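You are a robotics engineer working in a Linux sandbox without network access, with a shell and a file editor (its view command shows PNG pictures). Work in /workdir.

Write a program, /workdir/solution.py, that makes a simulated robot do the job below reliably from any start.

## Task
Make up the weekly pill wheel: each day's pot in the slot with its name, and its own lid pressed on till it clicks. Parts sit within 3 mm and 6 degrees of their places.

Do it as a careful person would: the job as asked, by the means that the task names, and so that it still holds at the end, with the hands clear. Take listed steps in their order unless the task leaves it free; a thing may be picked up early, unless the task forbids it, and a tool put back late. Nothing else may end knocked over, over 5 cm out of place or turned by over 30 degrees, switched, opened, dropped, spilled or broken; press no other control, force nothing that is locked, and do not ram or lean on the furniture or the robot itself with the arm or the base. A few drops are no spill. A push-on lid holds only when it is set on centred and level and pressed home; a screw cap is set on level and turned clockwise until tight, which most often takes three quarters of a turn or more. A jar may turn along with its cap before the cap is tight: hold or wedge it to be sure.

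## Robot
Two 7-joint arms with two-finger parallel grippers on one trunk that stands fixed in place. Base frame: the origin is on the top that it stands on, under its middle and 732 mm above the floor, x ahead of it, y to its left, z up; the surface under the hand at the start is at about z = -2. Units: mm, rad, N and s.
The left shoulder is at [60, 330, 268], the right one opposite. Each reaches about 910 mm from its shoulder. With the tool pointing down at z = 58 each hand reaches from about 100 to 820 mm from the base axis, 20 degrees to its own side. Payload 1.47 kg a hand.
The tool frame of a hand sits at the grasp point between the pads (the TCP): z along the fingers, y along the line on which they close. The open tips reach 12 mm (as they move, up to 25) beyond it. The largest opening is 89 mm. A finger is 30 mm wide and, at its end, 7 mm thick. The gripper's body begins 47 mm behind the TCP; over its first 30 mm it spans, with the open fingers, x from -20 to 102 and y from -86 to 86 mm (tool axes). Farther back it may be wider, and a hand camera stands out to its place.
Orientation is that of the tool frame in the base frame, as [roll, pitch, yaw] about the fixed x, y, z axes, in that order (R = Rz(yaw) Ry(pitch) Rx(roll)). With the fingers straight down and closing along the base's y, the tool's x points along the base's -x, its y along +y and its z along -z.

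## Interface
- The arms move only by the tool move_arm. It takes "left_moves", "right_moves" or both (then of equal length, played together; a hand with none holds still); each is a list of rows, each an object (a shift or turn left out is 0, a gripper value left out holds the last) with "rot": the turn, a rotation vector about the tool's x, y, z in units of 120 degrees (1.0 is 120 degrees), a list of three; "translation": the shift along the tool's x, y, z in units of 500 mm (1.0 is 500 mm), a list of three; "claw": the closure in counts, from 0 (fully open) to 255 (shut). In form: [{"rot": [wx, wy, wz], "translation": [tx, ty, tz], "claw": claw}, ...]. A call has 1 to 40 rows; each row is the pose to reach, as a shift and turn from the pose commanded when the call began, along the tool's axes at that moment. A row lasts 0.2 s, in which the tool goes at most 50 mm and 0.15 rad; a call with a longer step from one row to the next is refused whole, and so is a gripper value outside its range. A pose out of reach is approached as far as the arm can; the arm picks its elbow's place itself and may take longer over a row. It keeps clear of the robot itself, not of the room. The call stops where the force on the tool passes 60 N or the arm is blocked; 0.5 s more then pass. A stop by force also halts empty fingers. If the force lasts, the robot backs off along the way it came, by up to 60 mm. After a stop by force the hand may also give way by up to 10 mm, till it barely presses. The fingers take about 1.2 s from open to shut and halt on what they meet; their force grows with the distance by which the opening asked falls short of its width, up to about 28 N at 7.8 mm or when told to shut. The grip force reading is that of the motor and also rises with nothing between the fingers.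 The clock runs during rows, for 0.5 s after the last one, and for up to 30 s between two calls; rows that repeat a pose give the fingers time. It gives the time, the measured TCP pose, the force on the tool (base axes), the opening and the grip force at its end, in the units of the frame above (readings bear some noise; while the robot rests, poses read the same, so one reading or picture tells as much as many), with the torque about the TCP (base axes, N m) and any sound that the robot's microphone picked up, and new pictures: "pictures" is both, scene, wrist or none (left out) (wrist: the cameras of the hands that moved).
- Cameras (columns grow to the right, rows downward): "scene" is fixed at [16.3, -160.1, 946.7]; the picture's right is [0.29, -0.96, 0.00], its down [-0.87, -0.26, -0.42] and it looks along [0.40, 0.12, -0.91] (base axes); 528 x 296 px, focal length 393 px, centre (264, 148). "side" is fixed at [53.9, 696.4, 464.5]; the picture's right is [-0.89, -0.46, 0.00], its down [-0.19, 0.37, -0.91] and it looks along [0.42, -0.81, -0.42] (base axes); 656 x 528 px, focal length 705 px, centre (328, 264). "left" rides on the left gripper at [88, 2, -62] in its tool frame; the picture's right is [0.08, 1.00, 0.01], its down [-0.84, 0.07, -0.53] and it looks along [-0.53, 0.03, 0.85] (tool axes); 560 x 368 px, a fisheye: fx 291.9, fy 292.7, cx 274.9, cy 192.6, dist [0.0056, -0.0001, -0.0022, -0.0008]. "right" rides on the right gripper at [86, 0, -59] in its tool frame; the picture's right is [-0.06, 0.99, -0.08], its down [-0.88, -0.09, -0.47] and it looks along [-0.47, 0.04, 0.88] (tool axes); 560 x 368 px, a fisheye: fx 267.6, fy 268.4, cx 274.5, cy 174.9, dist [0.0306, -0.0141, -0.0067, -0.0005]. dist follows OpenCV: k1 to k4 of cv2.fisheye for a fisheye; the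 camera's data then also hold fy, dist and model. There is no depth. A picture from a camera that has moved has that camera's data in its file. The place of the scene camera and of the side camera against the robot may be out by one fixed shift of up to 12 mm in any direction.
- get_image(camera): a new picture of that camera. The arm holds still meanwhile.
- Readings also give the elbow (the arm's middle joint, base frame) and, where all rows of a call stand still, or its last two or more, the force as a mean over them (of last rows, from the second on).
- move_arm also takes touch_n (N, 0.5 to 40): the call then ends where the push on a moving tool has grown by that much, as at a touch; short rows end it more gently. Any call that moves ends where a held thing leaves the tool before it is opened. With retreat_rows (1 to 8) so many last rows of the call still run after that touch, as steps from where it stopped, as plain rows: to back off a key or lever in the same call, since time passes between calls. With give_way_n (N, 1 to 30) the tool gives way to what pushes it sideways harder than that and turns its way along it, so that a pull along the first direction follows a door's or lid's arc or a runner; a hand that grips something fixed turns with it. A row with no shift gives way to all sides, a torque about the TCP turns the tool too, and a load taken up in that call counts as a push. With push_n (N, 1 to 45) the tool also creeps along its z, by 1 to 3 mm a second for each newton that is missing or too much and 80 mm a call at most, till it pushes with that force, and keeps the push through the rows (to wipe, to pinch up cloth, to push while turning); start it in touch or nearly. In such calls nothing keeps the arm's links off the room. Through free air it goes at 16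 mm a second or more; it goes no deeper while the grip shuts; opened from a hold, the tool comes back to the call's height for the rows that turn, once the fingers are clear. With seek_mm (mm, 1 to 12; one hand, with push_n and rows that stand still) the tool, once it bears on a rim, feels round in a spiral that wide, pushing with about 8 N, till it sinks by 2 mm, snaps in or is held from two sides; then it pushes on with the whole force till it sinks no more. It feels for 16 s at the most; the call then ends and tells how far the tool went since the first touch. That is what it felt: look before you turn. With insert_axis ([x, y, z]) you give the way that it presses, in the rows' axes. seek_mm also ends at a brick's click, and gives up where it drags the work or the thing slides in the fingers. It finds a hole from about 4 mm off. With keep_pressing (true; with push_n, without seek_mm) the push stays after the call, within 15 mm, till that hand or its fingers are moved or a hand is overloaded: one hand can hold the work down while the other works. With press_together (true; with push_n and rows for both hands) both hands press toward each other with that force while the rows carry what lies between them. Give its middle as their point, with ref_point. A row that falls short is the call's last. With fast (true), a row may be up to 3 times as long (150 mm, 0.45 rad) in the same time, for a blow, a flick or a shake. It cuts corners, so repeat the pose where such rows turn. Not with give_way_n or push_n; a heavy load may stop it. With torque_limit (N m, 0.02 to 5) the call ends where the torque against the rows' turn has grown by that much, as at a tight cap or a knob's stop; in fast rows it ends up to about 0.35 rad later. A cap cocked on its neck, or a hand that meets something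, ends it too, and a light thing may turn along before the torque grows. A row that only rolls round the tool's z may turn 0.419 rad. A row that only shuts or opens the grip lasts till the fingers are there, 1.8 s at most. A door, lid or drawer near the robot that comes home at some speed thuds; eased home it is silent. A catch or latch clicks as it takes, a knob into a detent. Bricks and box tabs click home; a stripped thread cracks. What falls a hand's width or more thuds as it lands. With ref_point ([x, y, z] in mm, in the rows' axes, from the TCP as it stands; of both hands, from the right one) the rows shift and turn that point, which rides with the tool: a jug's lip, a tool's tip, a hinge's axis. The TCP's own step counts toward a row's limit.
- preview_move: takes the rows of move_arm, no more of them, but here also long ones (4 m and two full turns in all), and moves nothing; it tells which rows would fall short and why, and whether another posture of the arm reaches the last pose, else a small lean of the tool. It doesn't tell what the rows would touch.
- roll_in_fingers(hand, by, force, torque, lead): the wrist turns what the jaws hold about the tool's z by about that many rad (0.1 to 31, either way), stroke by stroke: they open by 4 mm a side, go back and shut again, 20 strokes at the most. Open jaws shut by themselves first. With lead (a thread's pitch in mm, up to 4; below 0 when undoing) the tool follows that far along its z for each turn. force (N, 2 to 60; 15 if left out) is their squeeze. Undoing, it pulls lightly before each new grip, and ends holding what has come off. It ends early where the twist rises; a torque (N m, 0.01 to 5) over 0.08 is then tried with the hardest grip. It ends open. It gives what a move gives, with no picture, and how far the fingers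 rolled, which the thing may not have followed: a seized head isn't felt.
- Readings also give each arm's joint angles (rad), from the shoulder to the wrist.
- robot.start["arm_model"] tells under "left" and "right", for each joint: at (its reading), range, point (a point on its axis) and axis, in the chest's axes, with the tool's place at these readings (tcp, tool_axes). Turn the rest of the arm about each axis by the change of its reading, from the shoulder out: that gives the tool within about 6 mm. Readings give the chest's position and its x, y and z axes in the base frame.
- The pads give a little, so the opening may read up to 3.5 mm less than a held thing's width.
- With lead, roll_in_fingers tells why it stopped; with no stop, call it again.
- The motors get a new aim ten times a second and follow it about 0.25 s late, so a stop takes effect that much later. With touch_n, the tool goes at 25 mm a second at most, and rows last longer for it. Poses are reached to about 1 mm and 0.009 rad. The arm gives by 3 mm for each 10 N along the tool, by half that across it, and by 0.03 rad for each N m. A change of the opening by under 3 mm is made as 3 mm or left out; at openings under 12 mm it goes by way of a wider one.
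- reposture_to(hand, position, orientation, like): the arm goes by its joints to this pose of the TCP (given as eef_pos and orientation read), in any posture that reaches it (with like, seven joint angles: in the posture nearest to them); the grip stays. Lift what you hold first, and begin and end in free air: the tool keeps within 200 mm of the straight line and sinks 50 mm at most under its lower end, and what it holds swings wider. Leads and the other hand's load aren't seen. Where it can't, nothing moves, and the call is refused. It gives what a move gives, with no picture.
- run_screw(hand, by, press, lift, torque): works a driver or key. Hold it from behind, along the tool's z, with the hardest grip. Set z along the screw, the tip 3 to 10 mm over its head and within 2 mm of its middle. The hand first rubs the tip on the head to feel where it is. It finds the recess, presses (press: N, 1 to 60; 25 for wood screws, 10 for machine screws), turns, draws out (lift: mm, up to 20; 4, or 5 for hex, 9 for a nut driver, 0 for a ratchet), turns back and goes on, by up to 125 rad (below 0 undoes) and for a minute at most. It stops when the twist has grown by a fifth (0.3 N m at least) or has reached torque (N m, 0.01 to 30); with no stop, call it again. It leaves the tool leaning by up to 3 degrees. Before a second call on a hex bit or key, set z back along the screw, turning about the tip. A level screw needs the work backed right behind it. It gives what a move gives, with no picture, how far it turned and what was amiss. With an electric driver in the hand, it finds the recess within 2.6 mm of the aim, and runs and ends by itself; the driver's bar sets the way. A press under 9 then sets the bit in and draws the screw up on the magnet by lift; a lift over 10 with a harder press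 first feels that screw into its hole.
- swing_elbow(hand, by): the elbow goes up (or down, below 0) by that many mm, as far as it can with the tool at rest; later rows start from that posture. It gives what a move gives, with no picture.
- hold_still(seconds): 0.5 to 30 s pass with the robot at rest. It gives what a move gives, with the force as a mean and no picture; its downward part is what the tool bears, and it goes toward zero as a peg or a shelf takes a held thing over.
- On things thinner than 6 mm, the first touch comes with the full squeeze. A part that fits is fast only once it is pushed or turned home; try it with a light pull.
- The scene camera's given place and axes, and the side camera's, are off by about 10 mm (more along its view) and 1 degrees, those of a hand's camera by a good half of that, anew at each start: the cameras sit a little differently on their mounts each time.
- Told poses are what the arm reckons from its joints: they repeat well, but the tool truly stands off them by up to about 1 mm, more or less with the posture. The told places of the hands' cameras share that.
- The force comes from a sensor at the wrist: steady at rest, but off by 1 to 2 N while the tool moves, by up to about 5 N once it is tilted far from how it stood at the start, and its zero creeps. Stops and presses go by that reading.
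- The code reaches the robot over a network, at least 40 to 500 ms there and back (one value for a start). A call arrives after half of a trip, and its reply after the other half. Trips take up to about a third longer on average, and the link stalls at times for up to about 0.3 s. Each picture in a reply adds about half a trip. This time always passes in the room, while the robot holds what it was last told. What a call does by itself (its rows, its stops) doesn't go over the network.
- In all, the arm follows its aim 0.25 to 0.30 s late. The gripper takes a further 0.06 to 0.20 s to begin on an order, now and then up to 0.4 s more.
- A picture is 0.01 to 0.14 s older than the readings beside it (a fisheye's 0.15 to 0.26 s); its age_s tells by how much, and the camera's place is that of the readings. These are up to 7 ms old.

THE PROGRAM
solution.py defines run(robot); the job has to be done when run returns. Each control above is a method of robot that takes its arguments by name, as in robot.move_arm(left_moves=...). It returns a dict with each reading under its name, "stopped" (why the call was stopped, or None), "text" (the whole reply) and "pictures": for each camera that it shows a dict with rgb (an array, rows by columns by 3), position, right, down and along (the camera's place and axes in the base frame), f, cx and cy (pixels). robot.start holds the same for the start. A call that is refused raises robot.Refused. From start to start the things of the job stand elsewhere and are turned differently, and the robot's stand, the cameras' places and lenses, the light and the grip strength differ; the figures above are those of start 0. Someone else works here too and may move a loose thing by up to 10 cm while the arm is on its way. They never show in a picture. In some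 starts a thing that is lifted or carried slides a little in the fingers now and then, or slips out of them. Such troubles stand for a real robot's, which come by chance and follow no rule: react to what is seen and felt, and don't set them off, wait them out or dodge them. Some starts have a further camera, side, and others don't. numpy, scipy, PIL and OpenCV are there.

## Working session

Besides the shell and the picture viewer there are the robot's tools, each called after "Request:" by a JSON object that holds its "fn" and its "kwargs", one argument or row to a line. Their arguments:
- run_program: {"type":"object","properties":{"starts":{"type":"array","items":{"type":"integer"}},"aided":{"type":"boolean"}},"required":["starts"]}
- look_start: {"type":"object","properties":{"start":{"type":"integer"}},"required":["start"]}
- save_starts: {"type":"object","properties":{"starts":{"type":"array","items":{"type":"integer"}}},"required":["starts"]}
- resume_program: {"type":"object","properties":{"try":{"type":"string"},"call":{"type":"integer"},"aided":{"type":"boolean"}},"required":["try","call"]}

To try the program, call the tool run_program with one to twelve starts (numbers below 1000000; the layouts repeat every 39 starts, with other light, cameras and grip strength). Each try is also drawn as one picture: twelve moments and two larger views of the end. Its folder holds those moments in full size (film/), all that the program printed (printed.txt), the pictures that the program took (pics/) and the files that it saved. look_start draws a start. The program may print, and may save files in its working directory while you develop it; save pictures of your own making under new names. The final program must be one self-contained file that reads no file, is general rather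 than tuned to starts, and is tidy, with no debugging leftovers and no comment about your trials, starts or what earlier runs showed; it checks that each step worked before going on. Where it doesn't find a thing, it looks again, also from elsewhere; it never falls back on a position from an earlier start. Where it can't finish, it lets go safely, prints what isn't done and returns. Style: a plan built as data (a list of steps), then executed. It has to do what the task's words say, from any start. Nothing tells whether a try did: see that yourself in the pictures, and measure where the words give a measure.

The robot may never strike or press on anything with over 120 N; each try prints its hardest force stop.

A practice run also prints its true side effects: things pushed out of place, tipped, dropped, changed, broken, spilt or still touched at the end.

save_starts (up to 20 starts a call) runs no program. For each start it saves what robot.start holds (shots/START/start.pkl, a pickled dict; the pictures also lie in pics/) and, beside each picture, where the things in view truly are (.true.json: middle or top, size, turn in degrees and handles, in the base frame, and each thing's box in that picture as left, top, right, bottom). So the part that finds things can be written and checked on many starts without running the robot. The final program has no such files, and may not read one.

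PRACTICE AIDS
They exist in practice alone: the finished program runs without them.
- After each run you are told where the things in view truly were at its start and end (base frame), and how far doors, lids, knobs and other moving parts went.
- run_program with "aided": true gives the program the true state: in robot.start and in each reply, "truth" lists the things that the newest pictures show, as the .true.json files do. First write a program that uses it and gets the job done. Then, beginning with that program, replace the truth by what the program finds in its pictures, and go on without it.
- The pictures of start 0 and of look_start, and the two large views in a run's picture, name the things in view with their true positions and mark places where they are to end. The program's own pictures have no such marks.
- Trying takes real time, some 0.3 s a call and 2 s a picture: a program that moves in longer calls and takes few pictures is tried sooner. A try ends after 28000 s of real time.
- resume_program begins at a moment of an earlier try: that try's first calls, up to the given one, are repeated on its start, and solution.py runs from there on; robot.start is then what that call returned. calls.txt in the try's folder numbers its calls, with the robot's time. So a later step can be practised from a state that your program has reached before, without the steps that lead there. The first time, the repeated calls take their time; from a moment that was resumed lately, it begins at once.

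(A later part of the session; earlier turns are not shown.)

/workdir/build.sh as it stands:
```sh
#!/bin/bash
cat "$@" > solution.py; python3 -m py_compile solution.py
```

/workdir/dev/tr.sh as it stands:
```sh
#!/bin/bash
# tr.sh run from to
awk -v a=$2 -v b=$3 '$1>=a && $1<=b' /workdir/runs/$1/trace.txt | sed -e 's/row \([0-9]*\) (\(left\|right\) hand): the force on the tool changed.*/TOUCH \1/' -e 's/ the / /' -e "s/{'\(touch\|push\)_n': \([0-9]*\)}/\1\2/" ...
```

```bash
cd /workdir && dev/tr.sh 025_start180 106 180 135 | grep -v "twisted\|posture\|gap 0.0" | head -60; echo; dev/tr.sh 025_start181 112 225 135 | grep -v "twisted\|posture\|gap 0.0" | awk '/noreach/{n++; if(n>5) next} {print}' | head -70
```

```text
106 171  move l 1  [0.07 -0.10 -0.60] F [0.00 -0.10 -0.30] gap 6.8   
108 173  wheel 0.2 [358.75 -15.30 21.51 0.00 0.00 163.28]
108 173  fit Tuesday pot [0.64 0.44 0.26 -0.43 0.35 -0.24] 0.68 151
108 173 ===== seat Wednesday pot real 318
109 173  grasp left ('wall', 1, 0, 0) True [619.14 180.24 29.45] tilt 1
111 176  fit Wednesday pot [0.32 -0.58 1.39 -1.06 0.32 0.68] 0.80 178
112 178  move l 4  [0.26 -0.18 -2.45] F [-2.30 1.40 3.50] gap 6.8   
113 178  fit Wednesday pot [-0.53 -0.17 -0.78 1.19 1.08 0.49] 0.69 335
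113 178  fit Wednesday pot [-0.19 0.14 -0.36 -0.49 -0.33 -0.28] 0.80 157
114 179  move l 10 touch4 [-0.51 -0.00 -31.21] F [-0.30 -0.10 -0.30] gap 6.8  TOUCH 2
114 179 PRINT Trying to seat Wednesday pot: the fingers did not get down round the Wednesday pot
119 188  grasp left ('wall', 1, 0, 0) True [618.33 180.28 30.06] tilt 1
120 195  move l 26  [-0.76 0.74 1.70] F [0.00 -0.10 -0.40] gap 6.1   
121 195  fit Wednesday pot [0.14 -0.16 -0.05 -0.61 0.25 -0.00] 0.81 178
123 196  fit Wednesday pot [-0.15 0.11 -0.02 -0.04 -0.38 -0.15] 0.77 319
123 196  fit Wednesday pot [-0.22 0.35 -0.32 0.10 -0.10 0.08] 0.71 158
124 198  move l 10 touch4 [0.47 -0.07 -28.55] F [-0.40 0.10 -0.30] gap 6.1  TOUCH 3
124 198 PRINT Trying to seat Wednesday pot: the fingers did not get down round the Wednesday pot
134 213  search Wednesday pot 2 [('619 181 30 0', np.float64(0.7))]
135 213  grasp left ('body', 1, 0, 0) False [618.89 180.82 30.17] tilt 0
137 219  fit Wednesday pot [0.25 -0.56 0.24 -0.09 -0.03 -0.04] 0.79 178
139 220  fit Wednesday pot [0.04 0.12 -0.59 0.17 0.25 0.13] 0.75 356
139 220  fit Wednesday pot [0.05 -0.27 0.15 0.09 -0.05 -0.12] 0.72 178
140 222  move l 11 touch4 [-0.31 0.27 -29.43] F [0.00 0.20 -0.60] gap 43.5  TOUCH 4
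140 222 PRINT Trying to seat Wednesday pot: the fingers did not get down round the Wednesday pot
147 231  search Wednesday pot 2 [('619 181 30 0', np.float64(0.72))]
148 231  grasp left ('wall', 1, 0, 0) True [618.91 180.75 30.31] tilt 0
150 237  fit Wednesday pot [-0.01 -0.58 -0.19 -0.61 0.17 0.12] 0.80 178
152 239  fit Wednesday pot [-0.10 0.22 -0.49 0.33 0.08 -0.13] 0.76 336
152 239  fit Wednesday pot [-0.09 0.12 -0.29 0.25 0.56 0.62] 0.75 157
153 240  move l 10 touch4 [-0.17 -0.23 -27.04] F [-0.20 0.00 -0.20] gap 6.1  TOUCH 3
153 240 PRINT Trying to seat Wednesday pot: the fingers did not get down round the Wednesday pot
160 249  search Wednesday pot 2 [('619 181 29 0', np.float64(0.74))]
161 249  grasp left ('corners', 1, 0, 0) False [618.91 181.14 29.39] tilt 0
163 253  fit Wednesday pot [-0.10 -0.65 0.51 0.11 0.01 0.05] 0.78 169
165 255  fit Wednesday pot [-0.01 0.20 0.31 -0.02 0.13 0.04] 0.73 368
165 255  fit Wednesday pot [0.15 0.10 -0.08 0.07 0.06 0.02] 0.71 200
166 258  move l 10 touch4 [0.14 -0.16 -0.09] F [-0.10 -0.20 -0.10] gap 60.0   
167 259  move l 1  [0.11 -0.06 -0.39] F [-0.20 -0.10 0.10] gap 52.4   
168 261  set aside
169 261  fit Wednesday pot [0.15 0.08 -0.17 -0.01 -0.06 -0.08] 0.72 178
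169 261  fit Wednesday pot [0.23 0.08 2.75 -0.03 -0.10 -0.07] 0.72 178
170 261  set down 168 95 29 0 lean 0
172 273  move l 20 touch3 [0.64 -0.78 -6.23] F [-0.10 -0.30 0.10] gap 52.4  TOUCH 19
173 274  move l 1  [0.39 -0.52 -0.70] F [-0.10 -0.20 -0.40] gap 60.4   
175 277  grasp left ('wall', 1, 0, 0) True [168.65 93.72 29.92] tilt 0
177 281  fit Wednesday pot [0.55 -0.60 0.20 0.18 -0.23 -0.40] 0.90 178
179 282  fit Wednesday pot [0.05 -0.10 0.27 -0.07 -0.12 0.15] 0.90 318
179 282  fit Wednesday pot [-0.02 0.11 -0.05 0.14 -0.09 0.09] 0.90 140
180 285  move l 9 touch4 [-0.21 0.05 -0.35] F [-0.10 -0.10 -0.30] gap 6.1   

113 169  fit Tuesday pot [0.02 -0.06 -0.06 0.03 0.06 -0.01] 0.86 336
113 169  fit Tuesday pot [0.03 0.04 0.08 -0.04 -0.05 0.06] 0.86 158
114 172  move l 10 touch4 [-0.13 -0.20 -0.27] F [0.00 0.50 0.40] gap 5.2   
115 173  move l 1  [-0.12 -0.10 -0.27] F [0.30 0.30 0.80] gap 2.8   
116 175  set aside
117 175  fit Tuesday pot [-0.33 0.26 0.16 -0.11 -0.04 -0.32] 0.84 120
117 175  fit Tuesday pot [-0.34 0.23 3.15 -0.16 -0.04 -0.32] 0.84 120
118 175  set down 278 72 21 0 lean 0
120 184  move l 20 touch3 [0.37 -0.47 -12.81] F [0.60 0.70 1.30] gap 2.8  TOUCH 16
121 185  move l 1  [-0.90 0.31 -0.70] F [0.00 0.10 0.40] gap 5.6   
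125 191  grasp right ('wall', 1, 0, 0) True [278.96 71.81 29.23] tilt 0
126 197  move r 25  [2.18 -0.09 0.61] F [0.00 -0.20 0.20] gap 6.0   
127 197  fit Tuesday pot [1.73 -1.76 0.91 0.30 -0.05 -1.08] 0.88 178
129 199  fit Tuesday pot [-0.22 0.04 -0.39 -0.08 -0.21 -0.01] 0.82 335
129 199  fit Tuesday pot [-0.10 -0.13 -0.14 0.18 0.67 0.68] 0.85 156
130 202  move r 10 touch4 [1.69 -0.28 -0.02] F [0.10 -0.20 0.10] gap 6.0   
131 203  move r 1  [0.84 0.13 -0.02] F [0.00 -0.20 0.30] gap 2.8   
133 205  noreach r right hand would fall short: row 3, 4, 5, 6, 7, 8, 9, 10, 11, 12 (row 3: joint 1 at its end (1 is at shoulder); shor
134 205  noreach r right hand would fall short: row 6, 7, 8, 9, 10, 11, 12, 13, 14, 15, 16 (row 6: joint 1 at its end (1 is at shoulder
135 205  noreach r right hand would fall short: row 6, 7, 8, 9, 10, 11, 12, 13, 14, 15, 16 (row 6: joint 1 at its end (1 is at shoulder
136 205  noreach r right hand would fall short: row 6, 7, 8, 9, 10, 11, 12, 13, 14, 15, 16 (row 6: joint 1 at its end (1 is at shoulder
136 205 PRINT Trying to seat Tuesday pot: the right arm has no clear way to its goal
137 207  set aside
138 207  fit Tuesday pot [-0.15 -0.24 -0.20 0.07 -0.08 0.16] 0.87 107
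138 207  fit Tuesday pot [-0.17 -0.14 2.72 0.07 -0.08 0.16] 0.87 107
139 207  set down 278 72 21 0 lean 0
141 212  move r 20 touch3 [0.14 0.40 -13.40] F [-0.20 -0.20 0.60] gap 2.8  TOUCH 15
142 214  move r 1  [0.09 0.38 -0.70] F [0.10 -0.20 0.20] gap 6.0   
144 216  noreach r right hand would fall short: row 6, 7, 8, 9, 10, 11, 12, 13, 14, 15, 16 (row 6: joint 1 at its end (1 is at shoulder
148 222  grasp left ('wall', 0, 0, 0) False [278.38 71.92 29.77] tilt 0
150 226  fit Tuesday pot [2.27 -0.18 0.05 -0.07 0.07 -1.61] 0.82 178
152 227  fit Tuesday pot [-0.15 0.03 0.21 -0.06 -0.09 0.02] 0.83 336
152 227  fit Tuesday pot [-0.16 -0.22 -0.18 -0.08 -0.02 -0.15] 0.86 158
153 230  move l 9 touch4 [0.53 -0.19 -11.55] F [0.00 0.10 0.20] gap 6.0  TOUCH 8
153 230 PRINT Trying to seat Tuesday pot: the fingers did not get down round the Tuesday pot
155 232  grasp left ('body', 0, 0, 0) False [277.36 70.05 30.03] tilt 0
156 233  move l 1  [-0.43 0.28 -0.67] F [0.00 0.00 0.10] gap 42.0   
157 233  fit Tuesday pot [0.17 -0.08 -0.27 -0.14 0.57 1.42] 0.85 178
159 235  fit Tuesday pot [-0.08 -0.12 -0.25 0.07 -0.25 0.09] 0.84 356
159 235  fit Tuesday pot [-0.07 0.10 0.10 0.08 -0.12 0.01] 0.82 178
160 238  move l 11 touch4 [0.14 0.20 -0.68] F [0.20 0.10 0.10] gap 42.0   
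161 240  move l 1  [0.10 0.11 -0.68] F [-0.20 0.80 1.40] gap 32.4   
162 242  set aside
163 242  fit Tuesday pot [0.32 -0.47 -0.64 -0.02 -0.03 -0.19] 0.62 139
163 242  fit Tuesday pot [0.28 -0.67 2.20 -0.01 -0.04 -0.34] 0.63 138
164 242  set down 278 72 21 0 lean 0
165 243  move l 1  [-0.59 0.13 -0.46] F [0.20 0.00 0.30] gap 32.4   
166 247  move l 20 touch3 [0.18 0.95 -12.76] F [-0.20 -0.10 1.30] gap 32.4  TOUCH 16
167 248  move l 1  [-0.27 0.34 -0.50] F [0.40 -0.10 -0.10] gap 42.4   
169 250  grasp left ('wall', 0, 0, 0) False [278.21 70.52 29.17] tilt 0
170 252  move l 1  [-0.47 0.17 -0.28] F [0.10 0.20 0.20] gap 7.2   
171 252  fit Tuesday pot [-0.58 0.74 0.38 -0.84 0.21 0.02] 0.87 178
173 254  fit Tuesday pot [-0.02 -0.05 -0.07 0.08 -0.01 -0.15] 0.87 336
173 254  fit Tuesday pot [0.01 -0.02 -0.02 0.02 -0.00 -0.04] 0.87 158
174 257  move l 10 touch4 [-0.36 0.34 -0.21] F [0.00 0.10 0.40] gap 7.2   
175 258  move l 1  [-0.41 0.25 -0.11] F [0.20 0.20 0.30] gap 2.8   
176 260  set aside
177 260  fit Tuesday pot [0.16 -0.09 -0.79 -0.01 -0.16 -0.08] 0.82 120
177 260  fit Tuesday pot [0.10 -0.37 1.92 0.13 -0.18 -0.18] 0.83 119
178 260  set down 278 72 21 0 lean 0
180 266  move l 20 touch3 [-0.10 -0.09 -12.54] F [0.00 -0.20 0.70] gap 2.8  TOUCH 16
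181 268  move l 1  [-0.05 -0.20 -0.60] F [0.00 0.00 0.30] gap 6.8   
185 274  grasp right ('wall', 0, 0, 0) True [278.29 71.58 28.94] tilt 0
187 278  fit Tuesday pot [1.71 -0.12 1.24 -0.38 0.24 -0.86] 0.87 178
189 280  fit Tuesday pot [-0.25 0.12 0.53 0.11 -0.54 0.43] 0.81 329
189 280  fit Tuesday pot [-0.21 -0.35 -0.33 -0.24 0.31 -0.38] 0.85 146
190 282  move r 9 touch4 [-0.11 0.36 0.29] F [0.30 -0.10 -0.10] gap 6.0   
191 284  move r 1  [-0.11 0.36 0.29] F [0.10 -0.40 -0.20] gap 2.8   
196 286 PRINT Trying to seat Tuesday pot: the right arm has no clear way to its goal
197 287  set aside
```

```bash
cd /workdir && dev/tr.sh 025_start176 210 232 125 | grep -v "twisted\|posture\|gap 0.0" | head -30; echo; dev/tr.sh 025_start184 84 104 125 | grep -v "twisted\|posture\|gap 0.0" | head -32
```

```text
211 372  fit Monday lid [-0.46 0.07 1.00 -0.07 0.14 -0.22] 0.69 229
211 372  fit Monday lid [0.08 0.44 0.12 0.05 -0.12 0.18] 0.64 109
212 375  move r 8 touch4 [0.60 -0.15 -0.09] F [-0.60 0.50 0.40] gap 18.2   
213 376  move r 1  [0.69 -0.10 -0.19] F [-0.60 0.40 0.60] gap 11.0   
217 383  fit Monday lid [-0.11 0.00 -0.16 -0.00 -0.01 0.00] 0.28 20
217 383  fit Monday lid [-0.01 0.00 0.04 -0.01 0.00 0.01] 0.35 24
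217 383  wheel 0.3 [351.89 10.77 22.43 -0.00 -0.00 -166.18]
217 383  fit Monday pot [0.32 -0.08 0.05 -0.01 -0.00 -0.12] 0.59 145
218 387  move r 17 touch4 [0.33 -0.92 -11.12] F [-0.70 0.20 2.70] gap 11.0  TOUCH 15
219 388  move r 7 touch7 [0.64 -0.95 -10.72] F [-0.80 0.10 2.80] gap 11.0  TOUCH 5
219 388  left 4.7
220 392  move r 16 touch4 [0.31 -0.66 -13.92] F [-0.10 0.30 1.40] gap 11.0  TOUCH 12
221 393  move r 8 touch7 [0.57 -0.90 -13.92] F [-0.50 0.40 0.90] gap 11.0  TOUCH 5
221 393  left 7.9
222 396  move r 15 touch4 [0.56 -0.32 -11.23] F [-0.70 0.50 2.60] gap 11.0  TOUCH 12
223 398  move r 7 touch7 [0.46 -0.34 -11.03] F [-0.50 0.50 3.10] gap 11.0  TOUCH 6
223 398  left 5.0
224 402  move r 16 touch4 [0.16 -0.52 -11.32] F [-0.60 0.40 2.70] gap 11.0  TOUCH 14
225 404  move r 7 touch7 [0.72 -0.28 -10.72] F [-0.80 0.70 2.80] gap 11.0  TOUCH 5
225 404  left 4.7
226 407  move r 16 touch4 [0.22 -0.58 -15.72] F [-0.10 0.70 1.60] gap 11.0  TOUCH 11
227 408  move r 9 touch7 [0.05 -0.31 -15.62] F [0.00 0.70 0.80] gap 11.0  TOUCH 5
227 408  left 9.6
227 408 PRINT Trying to click Monday lid on: the Monday lid did not go down into its place
228 411  set aside
229 411  fit Monday lid [0.00 0.00 -0.02 -0.00 -0.01 0.01] 0.27 20
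229 411  fit Monday lid [0.05 -0.00 0.36 -0.01 0.02 0.01] 0.50 24
230 411  set down 192 -82 6 0 lean 0
232 419  move r 20 touch3 [-0.03 0.25 -6.48] F [-0.50 0.20 1.10] gap 11.0  TOUCH 19

87 154  fit Monday pot [-0.59 0.02 1.14 -0.39 0.10 0.05] 0.74 109
87 154  fit Monday pot [-0.51 -0.11 4.32 -0.54 0.04 -0.03] 0.75 109
87 154  wheel 0.6 [256.64 51.12 25.28 0.00 0.00 -16.02]
88 157  move l 20 touch4 [-0.48 -0.26 -18.63] F [-0.30 0.10 -0.70] gap 3.2  TOUCH 12
89 160  move l 10 touch7 [0.16 -0.31 -11.14] F [-0.20 0.10 0.50] gap 3.2  TOUCH 8
89 160  left 5.1
90 163  move l 15 touch4 [-0.26 -0.51 -10.84] F [-0.50 -0.30 0.70] gap 3.2  TOUCH 12
91 164  move l 7 touch7 [-0.17 -0.53 -10.74] F [-0.50 -0.20 0.80] gap 3.2  TOUCH 4
91 164  left 4.7
92 167  move l 16 touch4 [-0.34 -0.71 -18.63] F [-0.50 -0.40 -0.60] gap 3.2  TOUCH 9
93 169  move l 10 touch7 [-0.08 -0.65 -10.83] F [-0.50 0.00 0.80] gap 3.2  TOUCH 8
93 169  left 4.8
94 172  move l 15 touch4 [0.23 -0.81 -10.74] F [-0.60 -0.50 0.60] gap 3.2  TOUCH 12
95 174  move l 7 touch7 [0.52 -0.89 -10.74] F [-0.50 -0.10 0.50] gap 3.2  TOUCH 5
95 174  left 4.7
96 177  move l 16 touch4 [0.24 -0.62 -19.63] F [-0.80 0.00 0.30] gap 3.2  TOUCH 9
97 178  move l 11 touch7 [0.17 -0.50 -19.43] F [-0.70 0.00 0.10] gap 3.2  TOUCH 4
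97 178  left 13.4
98 179  move l 1  [0.13 -0.25 -1.00] F [0.10 -0.30 -0.40] gap 3.2   
98 179 PRINT Trying to seat Monday pot: the Monday pot did not go down into its place
99 182  set aside
100 182  fit Monday pot [-0.14 -0.02 0.04 0.06 0.00 -0.14] 0.25 109
100 182  fit Monday pot [0.16 -0.09 -2.31 -0.19 0.05 -0.10] 0.72 111
101 182  set down 435 3 33 0 lean 1
103 189  move l 20 touch3 [-0.36 -0.53 -5.40] F [-0.20 -0.10 0.00] gap 3.2  TOUCH 20
104 191  move l 1  [-0.41 -0.48 -0.59] F [-0.40 0.00 -0.40] gap 6.4   
```

```bash
cd /workdir && ./build.sh src/*.py && wc -l solution.py && python -c "import solution; print(len(solution.PLAN))" && grep -nE "open\(|pickle|truth|trace|debug|imwrite|start ?[0-9]|trial|TODO|time\.|os\." solution.py; awk 'length>120' solution.py; python -m pyflakes solution.py 2>&1 | head; grep -n "#" solution.py | cut -c1-140; md5sum solution.py
```

```text
1690 solution.py
18
python3.13: No module named pyflakes
23:# Shapes at scale 1. A part's origin is the middle of the plane where pot and lid meet; its x points
24:# to the long side and its z up. The wheel's origin is the middle of the slots' floor, x to Monday.
32:TUMBLED = 0.8  # the tilt from which a part counts as fallen over
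43:# ---------------------------------------------------------------------------------------- geometry
233:# ------------------------------------------------------------------------------------------ vision
512:# ----------------------------------------------------------------------------------- finding things
515:WORK_RADIUS = 520  # how far from the wheel a part may lie
675:# ------------------------------------------------------------------------------------------ motion
723:    GIVE = 0.3  # mm by which the aim lies beyond the tool for each newton of push
862:# --------------------------------------------------------------------------------- what lies where
876:    sought: list = field(default_factory=list)  # places where it seemed to lie since it was last held
877:    tried: list = field(default_factory=list)  # grasps tried since it was last lifted
878:    balked: list = field(default_factory=list)  # grasps that have not got it into its place
1047:# ----------------------------------------------------------------------------------------- the job
1049:# Points of the table that a hand looks at, as (x, y toward its own side, pitch of the tool).
1053:# Looks at the wheel, as (side, pitch, distance, bearing off the camera's axis).
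1056:# Ways round things, as (least x, greatest x, rise).
1163:    # Getting about
1239:    # Finding things
1334:    # Picking up
1446:    # Putting down
1618:    # Carrying out the plan
6628597c6cd4ae1eb5535b56cf0e8fce  solution.py
```

Request:
{"fn": "run_program", "kwargs": {
  "starts": [187,188,189,190,191,192,193,194,195,196,197,198]
}}

```text
start 187: the program ran to its end; ended at 553 s after 342 calls; force stops 0; side effects: none; picture: runs/026_start187/film.png
truly, at the start (base frame, mm): pill wheel base middle [390.0, -39.0, 11.0], turned -72.0 degrees; monday pot middle [394.0, 259.0, 16.0], turned 115.0 degrees; tuesday pot middle [504.0, -330.0, 16.0], turned 13.0 degrees; wednesday pot middle [484.0, 250.0, 10.0], turned 129.0 degrees; thursday pot middle [359.0, 123.0, 16.0], turned -180.0 degrees; friday pot middle [190.0, 253.0, 12.0], turned -5.0 degrees; saturday pot middle [437.0, 120.0, 16.0], turned -137.0 degrees; sunday pot middle [308.0, 232.0, 16.0], turned 94.0 degrees; monday lid middle [257.0, -195.0, 12.0], turned 49.0 degrees; tuesday lid middle [259.0, -393.0, 5.0], turned 144.0 degrees; wednesday lid middle [244.0, 92.0, 12.0], turned -101.0 degrees; thursday lid middle [351.0, -221.0, 12.0], turned 94.0 degrees; friday lid middle [423.0, -366.0, 10.0], turned -38.0 degrees; saturday lid middle [298.0, -319.0, 12.0], turned -85.0 degrees; sunday lid middle [430.0, -223.0, 12.0], turned 10.0 degrees; carrying handle middle [417.0, -481.0, 24.0], turned -37.0 degrees
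truly, at the end (base frame, mm): pill wheel base middle [390.0, -40.0, 11.0], turned -72.0 degrees; monday pot middle [352.0, -53.0, 33.0], turned -72.0 degrees; tuesday pot middle [356.0, -16.0, 33.0], turned -124.0 degrees; wednesday pot middle [387.0, 0.0, 33.0], turned -175.0 degrees; thursday pot middle [421.0, -12.0, 33.0], turned 134.0 degrees; friday pot middle [432.0, -45.0, 33.0], turned 82.0 degrees; saturday pot middle [413.0, -76.0, 33.0], turned 31.0 degrees; sunday pot middle [376.0, -79.0, 33.0], turned -21.0 degrees; monday lid middle [352.0, -53.0, 53.0], turned -72.0 degrees; tuesday lid middle [356.0, -16.0, 53.0], turned -124.0 degrees; wednesday lid middle [387.0, 0.0, 53.0], turned -175.0 degrees; thursday lid middle [421.0, -12.0, 53.0], turned 133.0 degrees; friday lid middle [432.0, -45.0, 53.0], turned 82.0 degrees; saturday lid middle [413.0, -76.0, 53.0], turned 31.0 degrees; sunday lid middle [376.0, -79.0, 53.0], turned -20.0 degrees; jet cone middle [284.0, -552.0, 20.0], turned -37.0 degrees
Trying to seat the Friday pot: the Friday pot is not where it was seen
The pill wheel is made up.

start 188: the program ran to its end; ended at 646 s after 371 calls; force stops 0; side effects: none; picture: runs/026_start188/film.png
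truly, at the start (base frame, mm): pill wheel base middle [213.0, 108.0, 11.0], turned 74.0 degrees; monday pot middle [381.0, 375.0, 17.0], turned 124.0 degrees; tuesday pot middle [221.0, 293.0, 17.0], turned -80.0 degrees; wednesday pot middle [277.0, 389.0, 17.0], turned -84.0 degrees; thursday pot middle [446.0, 431.0, 17.0], turned -26.0 degrees; friday pot middle [121.0, 445.0, 10.0], turned 62.0 degrees; saturday pot middle [430.0, 220.0, 14.0], turned -74.0 degrees; sunday pot middle [278.0, 278.0, 17.0], turned 114.0 degrees; monday lid middle [413.0, -204.0, 11.0], turned -15.0 degrees; tuesday lid middle [431.0, -28.0, 11.0], turned -118.0 degrees; wednesday lid middle [173.0, -133.0, 11.0], turned 152.0 degrees; thursday lid middle [274.0, -67.0, 11.0], turned 76.0 degrees; friday lid middle [272.0, -229.0, 5.0], turned 179.0 degrees; saturday lid middle [182.0, -211.0, 9.0], turned 78.0 degrees; sunday lid middle [353.0, -34.0, 11.0], turned 94.0 degrees; pill wheel leaflet middle [591.0, 108.0, 121.0], turned -92.0 degrees
truly, at the end (base frame, mm): pill wheel base middle [216.0, 110.0, 11.0], turned 73.0 degrees; monday pot middle [258.0, 96.0, 35.0], turned 73.0 degrees; tuesday pot middle [232.0, 68.0, 35.0], turned 21.0 degrees; wednesday pot middle [194.0, 72.0, 35.0], turned -30.0 degrees; thursday pot middle [173.0, 103.0, 35.0], turned -81.0 degrees; friday pot middle [184.0, 141.0, 35.0], turned -133.0 degrees; saturday pot middle [219.0, 154.0, 35.0], turned 176.0 degrees; sunday pot middle [252.0, 135.0, 35.0], turned 124.0 degrees; monday lid middle [258.0, 96.0, 57.0], turned 73.0 degrees; tuesday lid middle [232.0, 68.0, 57.0], turned 21.0 degrees; wednesday lid middle [194.0, 72.0, 57.0], turned -30.0 degrees; thursday lid middle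 [173.0, 103.0, 57.0], turned -81.0 degrees; friday lid middle [184.0, 141.0, 57.0], turned -132.0 degrees; saturday lid middle [219.0, 154.0, 57.0], turned 176.0 degrees; sunday lid middle [252.0, 135.0, 57.0], turned 124.0 degrees; saline vial middle [294.0, -471.0, 29.0], turned -106.0 degrees
Trying to seat the Sunday pot: the Sunday pot is not where it was seen
The pill wheel is made up.

start 189: the program ran to its end; ended at 704 s after 400 calls; force stops 0; side effects: none; picture: runs/026_start189/film.png
truly, at the start (base frame, mm): pill wheel base middle [340.0, 52.0, 8.0], turned -103.0 degrees; monday pot middle [484.0, 288.0, 11.0], turned -90.0 degrees; tuesday pot middle [190.0, 237.0, 10.0], turned 110.0 degrees; wednesday pot middle [440.0, 304.0, 13.0], turned -89.0 degrees; thursday pot middle [469.0, 374.0, 7.0], turned -168.0 degrees; friday pot middle [381.0, 324.0, 13.0], turned 64.0 degrees; saturday pot middle [407.0, 186.0, 13.0], turned 26.0 degrees; sunday pot middle [221.0, 342.0, 13.0], turned -132.0 degrees; monday lid middle [196.0, -206.0, 7.0], turned -164.0 degrees; tuesday lid middle [190.0, -293.0, 2.0], turned -150.0 degrees; wednesday lid middle [474.0, -232.0, 6.0], turned 131.0 degrees; thursday lid middle [447.0, -123.0, 8.0], turned -180.0 degrees; friday lid middle [295.0, -310.0, 4.0], turned 128.0 degrees; saturday lid middle [192.0, -95.0, 5.0], turned -92.0 degrees; sunday lid middle [377.0, -142.0, 8.0], turned -73.0 degrees; grey lid board middle [334.0, -191.0, -6.0], turned -90.0 degrees
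truly, at the end (base frame, mm): pill wheel base middle [340.0, 53.0, 8.0], turned -103.0 degrees; monday pot middle [298.0, 63.0, 31.0], turned -103.0 degrees; tuesday pot middle [322.0, 92.0, 31.0], turned -154.0 degrees; wednesday pot middle [360.0, 91.0, 31.0], turned 154.0 degrees; thursday pot middle [382.0, 63.0, 31.0], turned 103.0 degrees; friday pot middle [375.0, 27.0, 31.0], turned 51.0 degrees; saturday pot middle [341.0, 11.0, 31.0], turned 0.0 degrees; sunday pot middle [307.0, 27.0, 31.0], turned -51.0 degrees; monday lid middle [298.0, 63.0, 52.0], turned -103.0 degrees; tuesday lid middle [322.0, 92.0, 52.0], turned -154.0 degrees; wednesday lid middle [360.0, 91.0, 52.0], turned 154.0 degrees; thursday lid middle [382.0, 63.0, 52.0], turned 103.0 degrees; friday lid middle [375.0, 27.0, 52.0], turned 52.0 degrees; saturday lid middle [341.0, 11.0, 52.0], turned 0.0 degrees; sunday lid middle [307.0, 27.0, 52.0], turned -51.0 degrees; jet cone middle [289.0, -484.0, 16.0], turned -65.0 degrees
Trying to click the Monday lid on: the left arm fell short of its goal
The pill wheel is made up.

start 190: the program ran to its end; ended at 674 s after 359 calls; force stops 0; side effects: none; picture: runs/026_start190/film.png
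truly, at the start (base frame, mm): pill wheel base middle [385.0, 58.0, 16.0], turned -99.0 degrees; monday pot middle [620.0, 361.0, 15.0], turned -58.0 degrees; tuesday pot middle [354.0, -226.0, 21.0], turned -73.0 degrees; wednesday pot middle [546.0, 290.0, 21.0], turned 37.0 degrees; thursday pot middle [380.0, 254.0, 21.0], turned -95.0 degrees; friday pot middle [301.0, 413.0, 19.0], turned -98.0 degrees; saturday pot middle [265.0, -190.0, 21.0], turned 24.0 degrees; sunday pot middle [420.0, 404.0, 20.0], turned 172.0 degrees; monday lid middle [318.0, -55.0, 16.0], turned 73.0 degrees; tuesday lid middle [424.0, -251.0, 16.0], turned -37.0 degrees; wednesday lid middle [243.0, -41.0, 16.0], turned -108.0 degrees; thursday lid middle [428.0, -120.0, 16.0], turned -110.0 degrees; friday lid middle [465.0, 196.0, 16.0], turned 81.0 degrees; saturday lid middle [172.0, -169.0, 14.0], turned 48.0 degrees; sunday lid middle [287.0, 238.0, 16.0], turned -121.0 degrees; white pot board middle [422.0, 294.0, 3.0], turned -103.0 degrees
truly, at the end (base frame, mm): pill wheel base middle [385.0, 59.0, 16.0], turned -99.0 degrees; monday pot middle [344.0, 65.0, 39.0], turned -99.0 degrees; tuesday pot middle [365.0, 96.0, 39.0], turned -150.0 degrees; wednesday pot middle [402.0, 98.0, 39.0], turned 158.0 degrees; thursday pot middle [426.0, 72.0, 39.0], turned 107.0 degrees; friday pot middle [420.0, 34.0, 39.0], turned 55.0 degrees; saturday pot middle [388.0, 17.0, 39.0], turned 4.0 degrees; sunday pot middle [354.0, 29.0, 39.0], turned -48.0 degrees; monday lid middle [344.0, 65.0, 59.0], turned -99.0 degrees; tuesday lid middle [365.0, 96.0, 59.0], turned -150.0 degrees; wednesday lid middle [402.0, 98.0, 59.0], turned 158.0 degrees; thursday lid middle [426.0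, 72.0, 59.0], turned 107.0 degrees; friday lid middle [420.0, 34.0, 59.0], turned 55.0 degrees; saturday lid middle [388.0, 17.0, 59.0], turned 4.0 degrees; sunday lid middle [354.0, 29.0, 59.0], turned -48.0 degrees; saline vial middle [281.0, -489.0, 34.0], turned -103.0 degrees
The pill wheel is made up.

start 191: the program ran to its end; ended at 589 s after 351 calls; force stops 0; side effects: none; picture: runs/026_start191/film.png
truly, at the start (base frame, mm): pill wheel base middle [311.0, -8.0, 14.0], turned 67.0 degrees; monday pot middle [552.0, 297.0, 13.0], turned -27.0 degrees; tuesday pot middle [470.0, 121.0, 19.0], turned 56.0 degrees; wednesday pot middle [537.0, 217.0, 18.0], turned 49.0 degrees; thursday pot middle [392.0, 122.0, 19.0], turned 119.0 degrees; friday pot middle [284.0, 306.0, 19.0], turned 135.0 degrees; saturday pot middle [246.0, -142.0, 19.0], turned 97.0 degrees; sunday pot middle [165.0, -215.0, 19.0], turned -173.0 degrees; monday lid middle [342.0, 165.0, 14.0], turned 76.0 degrees; tuesday lid middle [160.0, -141.0, 11.0], turned -59.0 degrees; wednesday lid middle [171.0, -317.0, 12.0], turned -149.0 degrees; thursday lid middle [455.0, -139.0, 8.0], turned 81.0 degrees; friday lid middle [293.0, -328.0, 14.0], turned 112.0 degrees; saturday lid middle [423.0, 270.0, 14.0], turned 161.0 degrees; sunday lid middle [377.0, -142.0, 14.0], turned 96.0 degrees; pill wheel leaflet middle [629.0, -18.0, 127.0], turned -102.0 degrees
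truly, at the end (base frame, mm): pill wheel base middle [311.0, -7.0, 14.0], turned 66.0 degrees; monday pot middle [348.0, -24.0, 35.0], turned 66.0 degrees; tuesday pot middle [322.0, -46.0, 35.0], turned 15.0 degrees; wednesday pot middle [287.0, -41.0, 35.0], turned -36.0 degrees; thursday pot middle [270.0, -9.0, 35.0], turned -88.0 degrees; friday pot middle [284.0, 24.0, 35.0], turned -139.0 degrees; saturday pot middle [319.0, 33.0, 35.0], turned 169.0 degrees; sunday pot middle [347.0, 13.0, 35.0], turned 118.0 degrees; monday lid middle [348.0, -24.0, 55.0], turned 66.0 degrees; tuesday lid middle [322.0, -46.0, 55.0], turned 15.0 degrees; wednesday lid middle [287.0, -41.0, 55.0], turned -36.0 degrees; thursday lid middle [270.0, -9.0, 55.0], turned -87.0 degrees; friday lid middle [284.0, 24.0, 55.0], turned -139.0 degrees; saturday lid middle [319.0, 33.0, 55.0], turned 169.0 degrees; sunday lid middle [347.0, 13.0, 55.0], turned 118.0 degrees; carrying handle middle [282.0, -599.0, 26.0], turned -120.0 degrees
The pill wheel is made up.

start 192: the program ran to its end; ended at 527 s after 308 calls; force stops 0; side effects: none; picture: runs/026_start192/film.png
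truly, at the start (base frame, mm): pill wheel base middle [305.0, -170.0, 16.0], turned -57.0 degrees; monday pot middle [374.0, 193.0, 19.0], turned 6.0 degrees; tuesday pot middle [215.0, 3.0, 22.0], turned -13.0 degrees; wednesday pot middle [412.0, 131.0, 22.0], turned -76.0 degrees; thursday pot middle [311.0, 9.0, 22.0], turned -71.0 degrees; friday pot middle [126.0, 74.0, 15.0], turned 136.0 degrees; saturday pot middle [430.0, -18.0, 22.0], turned 173.0 degrees; sunday pot middle [522.0, -432.0, 22.0], turned 176.0 degrees; monday lid middle [300.0, 140.0, 16.0], turned 123.0 degrees; tuesday lid middle [275.0, -361.0, 13.0], turned -30.0 degrees; wednesday lid middle [369.0, -337.0, 16.0], turned -90.0 degrees; thursday lid middle [517.0, -242.0, 13.0], turned -177.0 degrees; friday lid middle [430.0, -447.0, 16.0], turned 43.0 degrees; saturday lid middle [313.0, -449.0, 16.0], turned -72.0 degrees; sunday lid middle [444.0, -322.0, 16.0], turned -71.0 degrees; grey lid board middle [424.0, -377.0, 1.0], turned -78.0 degrees
truly, at the end (base frame, mm): pill wheel base middle [305.0, -170.0, 16.0], turned -57.0 degrees; monday pot middle [267.0, -195.0, 41.0], turned -57.0 degrees; tuesday pot middle [262.0, -156.0, 41.0], turned -108.0 degrees; wednesday pot middle [290.0, -127.0, 41.0], turned -160.0 degrees; thursday pot middle [328.0, -131.0, 41.0], turned 149.0 degrees; friday pot middle [350.0, -164.0, 41.0], turned 97.0 degrees; saturday pot middle [339.0, -202.0, 41.0], turned 46.0 degrees; sunday pot middle [301.0, -215.0, 41.0], turned -5.0 degrees; monday lid middle [267.0, -195.0, 63.0], turned -57.0 degrees; tuesday lid middle [262.0, -156.0, 63.0], turned -108.0 degrees; wednesday lid middle [290.0, -127.0, 63.0], turned -159.0 degrees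; thursday lid middle [328.0, -131.0, 63.0], turned 150.0 degrees; friday lid middle [350.0, -164.0, 63.0], turned 98.0 degrees; saturday lid middle [339.0, -202.0, 63.0], turned 46.0 degrees; sunday lid middle [301.0, -215.0, 63.0], turned -5.0 degrees; felt filter middle [333.0, -644.0, 14.0], turned -74.0 degrees
The pill wheel is made up.

start 193: the program ran to its end; ended at 600 s after 381 calls; force stops 0; side effects: none; picture: runs/026_start193/film.png
truly, at the start (base frame, mm): pill wheel base middle [405.0, -67.0, 9.0], turned -177.0 degrees; monday pot middle [394.0, 218.0, 14.0], turned -82.0 degrees; tuesday pot middle [234.0, 130.0, 14.0], turned 96.0 degrees; wednesday pot middle [481.0, 133.0, 14.0], turned 91.0 degrees; thursday pot middle [381.0, -211.0, 14.0], turned -85.0 degrees; friday pot middle [107.0, 216.0, 8.0], turned 138.0 degrees; saturday pot middle [218.0, -178.0, 14.0], turned 63.0 degrees; sunday pot middle [503.0, 286.0, 8.0], turned -71.0 degrees; monday lid middle [195.0, -371.0, 5.0], turned 59.0 degrees; tuesday lid middle [396.0, -395.0, 5.0], turned -133.0 degrees; wednesday lid middle [283.0, -329.0, 9.0], turned 84.0 degrees; thursday lid middle [483.0, -317.0, 5.0], turned -62.0 degrees; friday lid middle [412.0, 83.0, 9.0], turned -94.0 degrees; saturday lid middle [317.0, -393.0, 3.0], turned -88.0 degrees; sunday lid middle [324.0, 126.0, 9.0], turned 92.0 degrees; saline vial middle [357.0, -502.0, 27.0], turned -92.0 degrees
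truly, at the end (base frame, mm): pill wheel base middle [405.0, -67.0, 9.0], turned -177.0 degrees; monday pot middle [403.0, -24.0, 32.0], turned -177.0 degrees; tuesday pot middle [438.0, -38.0, 32.0], turned 132.0 degrees; wednesday pot middle [448.0, -74.0, 32.0], turned 80.0 degrees; thursday pot middle [427.0, -105.0, 32.0], turned 29.0 degrees; friday pot middle [389.0, -106.0, 32.0], turned -23.0 degrees; saturday pot middle [364.0, -79.0, 32.0], turned -74.0 degrees; sunday pot middle [369.0, -43.0, 32.0], turned -126.0 degrees; monday lid middle [403.0, -24.0, 53.0], turned -177.0 degrees; tuesday lid middle [438.0, -38.0, 53.0], turned 131.0 degrees; wednesday lid middle [448.0, -74.0, 53.0], turned 80.0 degrees; thursday lid middle [427.0, -105.0, 53.0], turned 29.0 degrees; friday lid middle [389.0, -106.0, 53.0], turned -23.0 degrees; saturday lid middle [364.0, -79.0, 53.0], turned -74.0 degrees; sunday lid middle [369.0, -43.0, 53.0], turned -126.0 degrees; jet cone middle [293.0, -500.0, 17.0], turned -92.0 degrees
Trying to seat the Sunday pot: the Sunday pot is not where it was seen
The pill wheel is made up.

start 194: the program ran to its end; ended at 559 s after 333 calls; force stops 0; side effects: none; picture: runs/026_start194/film.png
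truly, at the start (base frame, mm): pill wheel base middle [358.0, -52.0, 12.0], turned -99.0 degrees; monday pot middle [425.0, 278.0, 15.0], turned -121.0 degrees; tuesday pot middle [267.0, 122.0, 17.0], turned -82.0 degrees; wednesday pot middle [509.0, 262.0, 14.0], turned 26.0 degrees; thursday pot middle [329.0, 118.0, 17.0], turned -86.0 degrees; friday pot middle [177.0, 238.0, 11.0], turned 49.0 degrees; saturday pot middle [316.0, 251.0, 17.0], turned -57.0 degrees; sunday pot middle [385.0, 85.0, 17.0], turned 3.0 degrees; monday lid middle [304.0, -207.0, 11.0], turned -99.0 degrees; tuesday lid middle [465.0, -360.0, 10.0], turned 38.0 degrees; wednesday lid middle [192.0, -212.0, 7.0], turned 10.0 degrees; thursday lid middle [429.0, -241.0, 11.0], turned -101.0 degrees; friday lid middle [358.0, -377.0, 11.0], turned -168.0 degrees; saturday lid middle [230.0, -393.0, 9.0], turned 30.0 degrees; sunday lid middle [364.0, -207.0, 11.0], turned 100.0 degrees; white pot board middle [363.0, 165.0, -3.0], turned -94.0 degrees
truly, at the end (base frame, mm): pill wheel base middle [359.0, -52.0, 12.0], turned -99.0 degrees; monday pot middle [314.0, -44.0, 36.0], turned -99.0 degrees; tuesday pot middle [337.0, -11.0, 36.0], turned -151.0 degrees; wednesday pot middle [377.0, -9.0, 36.0], turned 158.0 degrees; thursday pot middle [403.0, -39.0, 36.0], turned 106.0 degrees; friday pot middle [396.0, -79.0, 36.0], turned 55.0 degrees; saturday pot middle [362.0, -97.0, 36.0], turned 3.0 degrees; sunday pot middle [325.0, -82.0, 36.0], turned -48.0 degrees; monday lid middle [314.0, -44.0, 59.0], turned -99.0 degrees; tuesday lid middle [337.0, -11.0, 59.0], turned -151.0 degrees; wednesday lid middle [377.0, -9.0, 59.0], turned 158.0 degrees; thursday lid middle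 [403.0, -39.0, 59.0], turned 106.0 degrees; friday lid middle [396.0, -79.0, 59.0], turned 54.0 degrees; saturday lid middle [362.0, -97.0, 59.0], turned 3.0 degrees; sunday lid middle [325.0, -82.0, 59.0], turned -48.0 degrees; saline vial middle [256.0, -523.0, 28.0], turned -41.0 degrees
The pill wheel is made up.

start 195: the program ran to its end; ended at 718 s after 418 calls; force stops 0; side effects: none; picture: runs/026_start195/film.png
truly, at the start (base frame, mm): pill wheel base middle [364.0, -32.0, 15.0], turned -81.0 degrees; monday pot middle [397.0, 291.0, 20.0], turned 90.0 degrees; tuesday pot middle [228.0, 106.0, 18.0], turned 13.0 degrees; wednesday pot middle [502.0, 254.0, 17.0], turned 76.0 degrees; thursday pot middle [464.0, 132.0, 20.0], turned -72.0 degrees; friday pot middle [150.0, 242.0, 14.0], turned 75.0 degrees; saturday pot middle [394.0, 153.0, 20.0], turned -79.0 degrees; sunday pot middle [333.0, 117.0, 20.0], turned -87.0 degrees; monday lid middle [336.0, -198.0, 15.0], turned -92.0 degrees; tuesday lid middle [348.0, -367.0, 9.0], turned 2.0 degrees; wednesday lid middle [254.0, -158.0, 15.0], turned 24.0 degrees; thursday lid middle [487.0, -139.0, 12.0], turned -61.0 degrees; friday lid middle [325.0, -301.0, 15.0], turned 81.0 degrees; saturday lid middle [240.0, -360.0, 9.0], turned -127.0 degrees; sunday lid middle [448.0, -250.0, 15.0], turned -6.0 degrees; white pot board middle [363.0, 198.0, 1.0], turned -89.0 degrees
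truly, at the end (base frame, mm): pill wheel base middle [364.0, -30.0, 15.0], turned -82.0 degrees; monday pot middle [322.0, -37.0, 38.0], turned -82.0 degrees; tuesday pot middle [333.0, 0.0, 38.0], turned -133.0 degrees; wednesday pot middle [369.0, 13.0, 38.0], turned 175.0 degrees; thursday pot middle [401.0, -7.0, 38.0], turned 124.0 degrees; friday pot middle [405.0, -43.0, 38.0], turned 72.0 degrees; saturday pot middle [381.0, -71.0, 38.0], turned 21.0 degrees; sunday pot middle [343.0, -67.0, 38.0], turned -30.0 degrees; monday lid middle [322.0, -37.0, 59.0], turned -82.0 degrees; tuesday lid middle [333.0, 0.0, 59.0], turned -133.0 degrees; wednesday lid middle [369.0, 13.0, 59.0], turned 175.0 degrees; thursday lid middle [401.0, -7.0, 59.0], turned 124.0 degrees; friday lid middle [405.0, -43.0, 59.0], turned 72.0 degrees; saturday lid middle [381.0, -71.0, 59.0], turned 21.0 degrees; sunday lid middle [343.0, -67.0, 59.0], turned -31.0 degrees; filter cap middle [284.0, -537.0, 17.0], turned -85.0 degrees
Trying to seat the Saturday pot: the Saturday pot is not where it was seen
Trying to seat the Saturday pot: the arm was stopped: stopped in row 6 (left hand): the held thing left the tool; the commanded pose is now the measured one
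The pill wheel is made up.

start 196: the program ran to its end; ended at 696 s after 420 calls; force stops 0; side effects: none; picture: runs/026_start196/film.png
truly, at the start (base frame, mm): pill wheel base middle [310.0, 55.0, 7.0], turned -109.0 degrees; monday pot middle [368.0, 304.0, 11.0], turned -86.0 degrees; tuesday pot middle [236.0, 224.0, 11.0], turned -85.0 degrees; wednesday pot middle [478.0, 352.0, 9.0], turned 29.0 degrees; thursday pot middle [416.0, 184.0, 11.0], turned -42.0 degrees; friday pot middle [217.0, 347.0, 11.0], turned -175.0 degrees; saturday pot middle [396.0, -119.0, 11.0], turned -129.0 degrees; sunday pot middle [300.0, 310.0, 11.0], turned -90.0 degrees; monday lid middle [249.0, -124.0, 7.0], turned -97.0 degrees; tuesday lid middle [333.0, -99.0, 7.0], turned -120.0 degrees; wednesday lid middle [153.0, -88.0, 5.0], turned 23.0 degrees; thursday lid middle [343.0, -281.0, 7.0], turned -27.0 degrees; friday lid middle [264.0, -253.0, 7.0], turned -79.0 degrees; saturday lid middle [350.0, 183.0, 7.0], turned 17.0 degrees; sunday lid middle [156.0, -250.0, 7.0], turned -42.0 degrees; white pot board middle [333.0, 261.0, -7.0], turned -96.0 degrees
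truly, at the end (base frame, mm): pill wheel base middle [310.0, 56.0, 7.0], turned -109.0 degrees; monday pot middle [271.0, 70.0, 29.0], turned -109.0 degrees; tuesday pot middle [297.0, 95.0, 29.0], turned -160.0 degrees; wednesday pot middle [332.0, 92.0, 29.0], turned 148.0 degrees; thursday pot middle [352.0, 61.0, 29.0], turned 97.0 degrees; friday pot middle [341.0, 27.0, 29.0], turned 45.0 degrees; saturday pot middle [305.0, 14.0, 29.0], turned -6.0 degrees; sunday pot middle [275.0, 33.0, 29.0], turned -58.0 degrees; monday lid middle [271.0, 70.0, 50.0], turned -109.0 degrees; tuesday lid middle [297.0, 95.0, 50.0], turned -160.0 degrees; wednesday lid middle [332.0, 92.0, 50.0], turned 148.0 degrees; thursday lid middle [352.0, 61.0, 50.0], turned 96.0 degrees; friday lid middle [341.0, 27.0, 50.0], turned 45.0 degrees; saturday lid middle [305.0, 14.0, 50.0], turned -6.0 degrees; sunday lid middle [275.0, 33.0, 50.0], turned -58.0 degrees; carrying handle middle [323.0, -479.0, 18.0], turned -96.0 degrees
Trying to seat the Thursday pot: the arm was stopped: stopped in row 15 (left hand): the held thing left the tool; the commanded pose is now the measured one
Trying to seat the Friday pot: the left arm fell short of its goal
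Trying to seat the Saturday pot: the Saturday pot is not where it was seen
The pill wheel is made up.

start 197: the program ran to its end; ended at 597 s after 363 calls; force stops 0; side effects: none; picture: runs/026_start197/film.png
truly, at the start (base frame, mm): pill wheel base middle [367.0, -89.0, 13.0], turned -25.0 degrees; monday pot middle [530.0, 240.0, 12.0], turned 147.0 degrees; tuesday pot middle [279.0, 93.0, 18.0], turned -38.0 degrees; wednesday pot middle [484.0, 177.0, 18.0], turned -99.0 degrees; thursday pot middle [252.0, -331.0, 18.0], turned 78.0 degrees; friday pot middle [253.0, 202.0, 17.0], turned -171.0 degrees; saturday pot middle [355.0, 86.0, 18.0], turned 5.0 degrees; sunday pot middle [359.0, 202.0, 18.0], turned -103.0 degrees; monday lid middle [313.0, -360.0, 13.0], turned -101.0 degrees; tuesday lid middle [205.0, -394.0, 8.0], turned -57.0 degrees; wednesday lid middle [259.0, -226.0, 13.0], turned -67.0 degrees; thursday lid middle [366.0, -420.0, 8.0], turned 29.0 degrees; friday lid middle [453.0, 45.0, 13.0], turned 44.0 degrees; saturday lid middle [155.0, -255.0, 11.0], turned -136.0 degrees; sunday lid middle [343.0, -248.0, 13.0], turned -94.0 degrees; grey lid board middle [293.0, -291.0, 0.0], turned -101.0 degrees
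truly, at the end (base frame, mm): pill wheel base middle [307.0, -64.0, 13.0], turned -25.0 degrees; monday pot middle [290.0, -100.0, 35.0], turned -25.0 degrees; tuesday pot middle [269.0, -73.0, 35.0], turned -77.0 degrees; wednesday pot middle [276.0, -38.0, 35.0], turned -128.0 degrees; thursday pot middle [307.0, -24.0, 35.0], turned -179.0 degrees; friday pot middle [339.0, -38.0, 35.0], turned 129.0 degrees; saturday pot middle [347.0, -72.0, 35.0], turned 78.0 degrees; sunday pot middle [326.0, -100.0, 35.0], turned 26.0 degrees; monday lid middle [290.0, -100.0, 54.0], turned -25.0 degrees; tuesday lid middle [269.0, -73.0, 54.0], turned -77.0 degrees; wednesday lid middle [276.0, -38.0, 54.0], turned -128.0 degrees; thursday lid middle [307.0, -24.0, 54.0], turned -179.0 degrees; friday lid middle [339.0, -38.0, 54.0], turned 129.0 degrees; saturday lid middle [347.0, -72.0, 54.0], turned 78.0 degrees; sunday lid middle [326.0, -100.0, 54.0], turned 26.0 degrees; carrying handle middle [282.0, -581.0, 25.0], turned -96.0 degrees
Trying to seat the Thursday pot: the fingers did not get down round the Thursday pot
The pill wheel is made up.

start 198: the program ran to its end; ended at 600 s after 370 calls; force stops 0; side effects: none; picture: runs/026_start198/film.png
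truly, at the start (base frame, mm): pill wheel base middle [348.0, 48.0, 13.0], turned -89.0 degrees; monday pot middle [450.0, 380.0, 14.0], turned -65.0 degrees; tuesday pot middle [207.0, 183.0, 16.0], turned -85.0 degrees; wednesday pot middle [455.0, 307.0, 18.0], turned -91.0 degrees; thursday pot middle [311.0, 325.0, 18.0], turned -96.0 degrees; friday pot middle [207.0, 349.0, 15.0], turned 17.0 degrees; saturday pot middle [418.0, 178.0, 18.0], turned 11.0 degrees; sunday pot middle [464.0, -126.0, 18.0], turned -93.0 degrees; monday lid middle [420.0, -274.0, 13.0], turned -35.0 degrees; tuesday lid middle [346.0, -102.0, 13.0], turned 25.0 degrees; wednesday lid middle [187.0, -104.0, 7.0], turned -134.0 degrees; thursday lid middle [309.0, 223.0, 13.0], turned -81.0 degrees; friday lid middle [305.0, -300.0, 7.0], turned -76.0 degrees; saturday lid middle [234.0, -232.0, 13.0], turned -92.0 degrees; sunday lid middle [181.0, -232.0, 7.0], turned 96.0 degrees; grey lid board middle [333.0, -188.0, 0.0], turned -92.0 degrees
truly, at the end (base frame, mm): pill wheel base middle [348.0, 49.0, 13.0], turned -89.0 degrees; monday pot middle [307.0, 49.0, 35.0], turned -89.0 degrees; tuesday pot middle [322.0, 82.0, 35.0], turned -141.0 degrees; wednesday pot middle [357.0, 89.0, 35.0], turned 168.0 degrees; thursday pot middle [385.0, 67.0, 35.0], turned 116.0 degrees; friday pot middle [386.0, 32.0, 35.0], turned 65.0 degrees; saturday pot middle [358.0, 9.0, 35.0], turned 13.0 degrees; sunday pot middle [322.0, 17.0, 35.0], turned -38.0 degrees; monday lid middle [307.0, 49.0, 55.0], turned -89.0 degrees; tuesday lid middle [322.0, 82.0, 55.0], turned -140.0 degrees; wednesday lid middle [357.0, 89.0, 55.0], turned 167.0 degrees; thursday lid middle [385.0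, 67.0, 55.0], turned 116.0 degrees; friday lid middle [386.0, 32.0, 55.0], turned 65.0 degrees; saturday lid middle [358.0, 9.0, 55.0], turned 13.0 degrees; sunday lid middle [322.0, 17.0, 55.0], turned -37.0 degrees; muslin cloth middle [276.0, 507.0, 19.0], its own corners [[297.0, 514.0, -3.0], [257.0, 397.0, -3.0], [344.0, 454.0, -3.0], [281.0, 632.0, -3.0]], 25% lying open
Trying to seat the Sunday pot: the left arm fell short of its goal
The pill wheel is made up.
```

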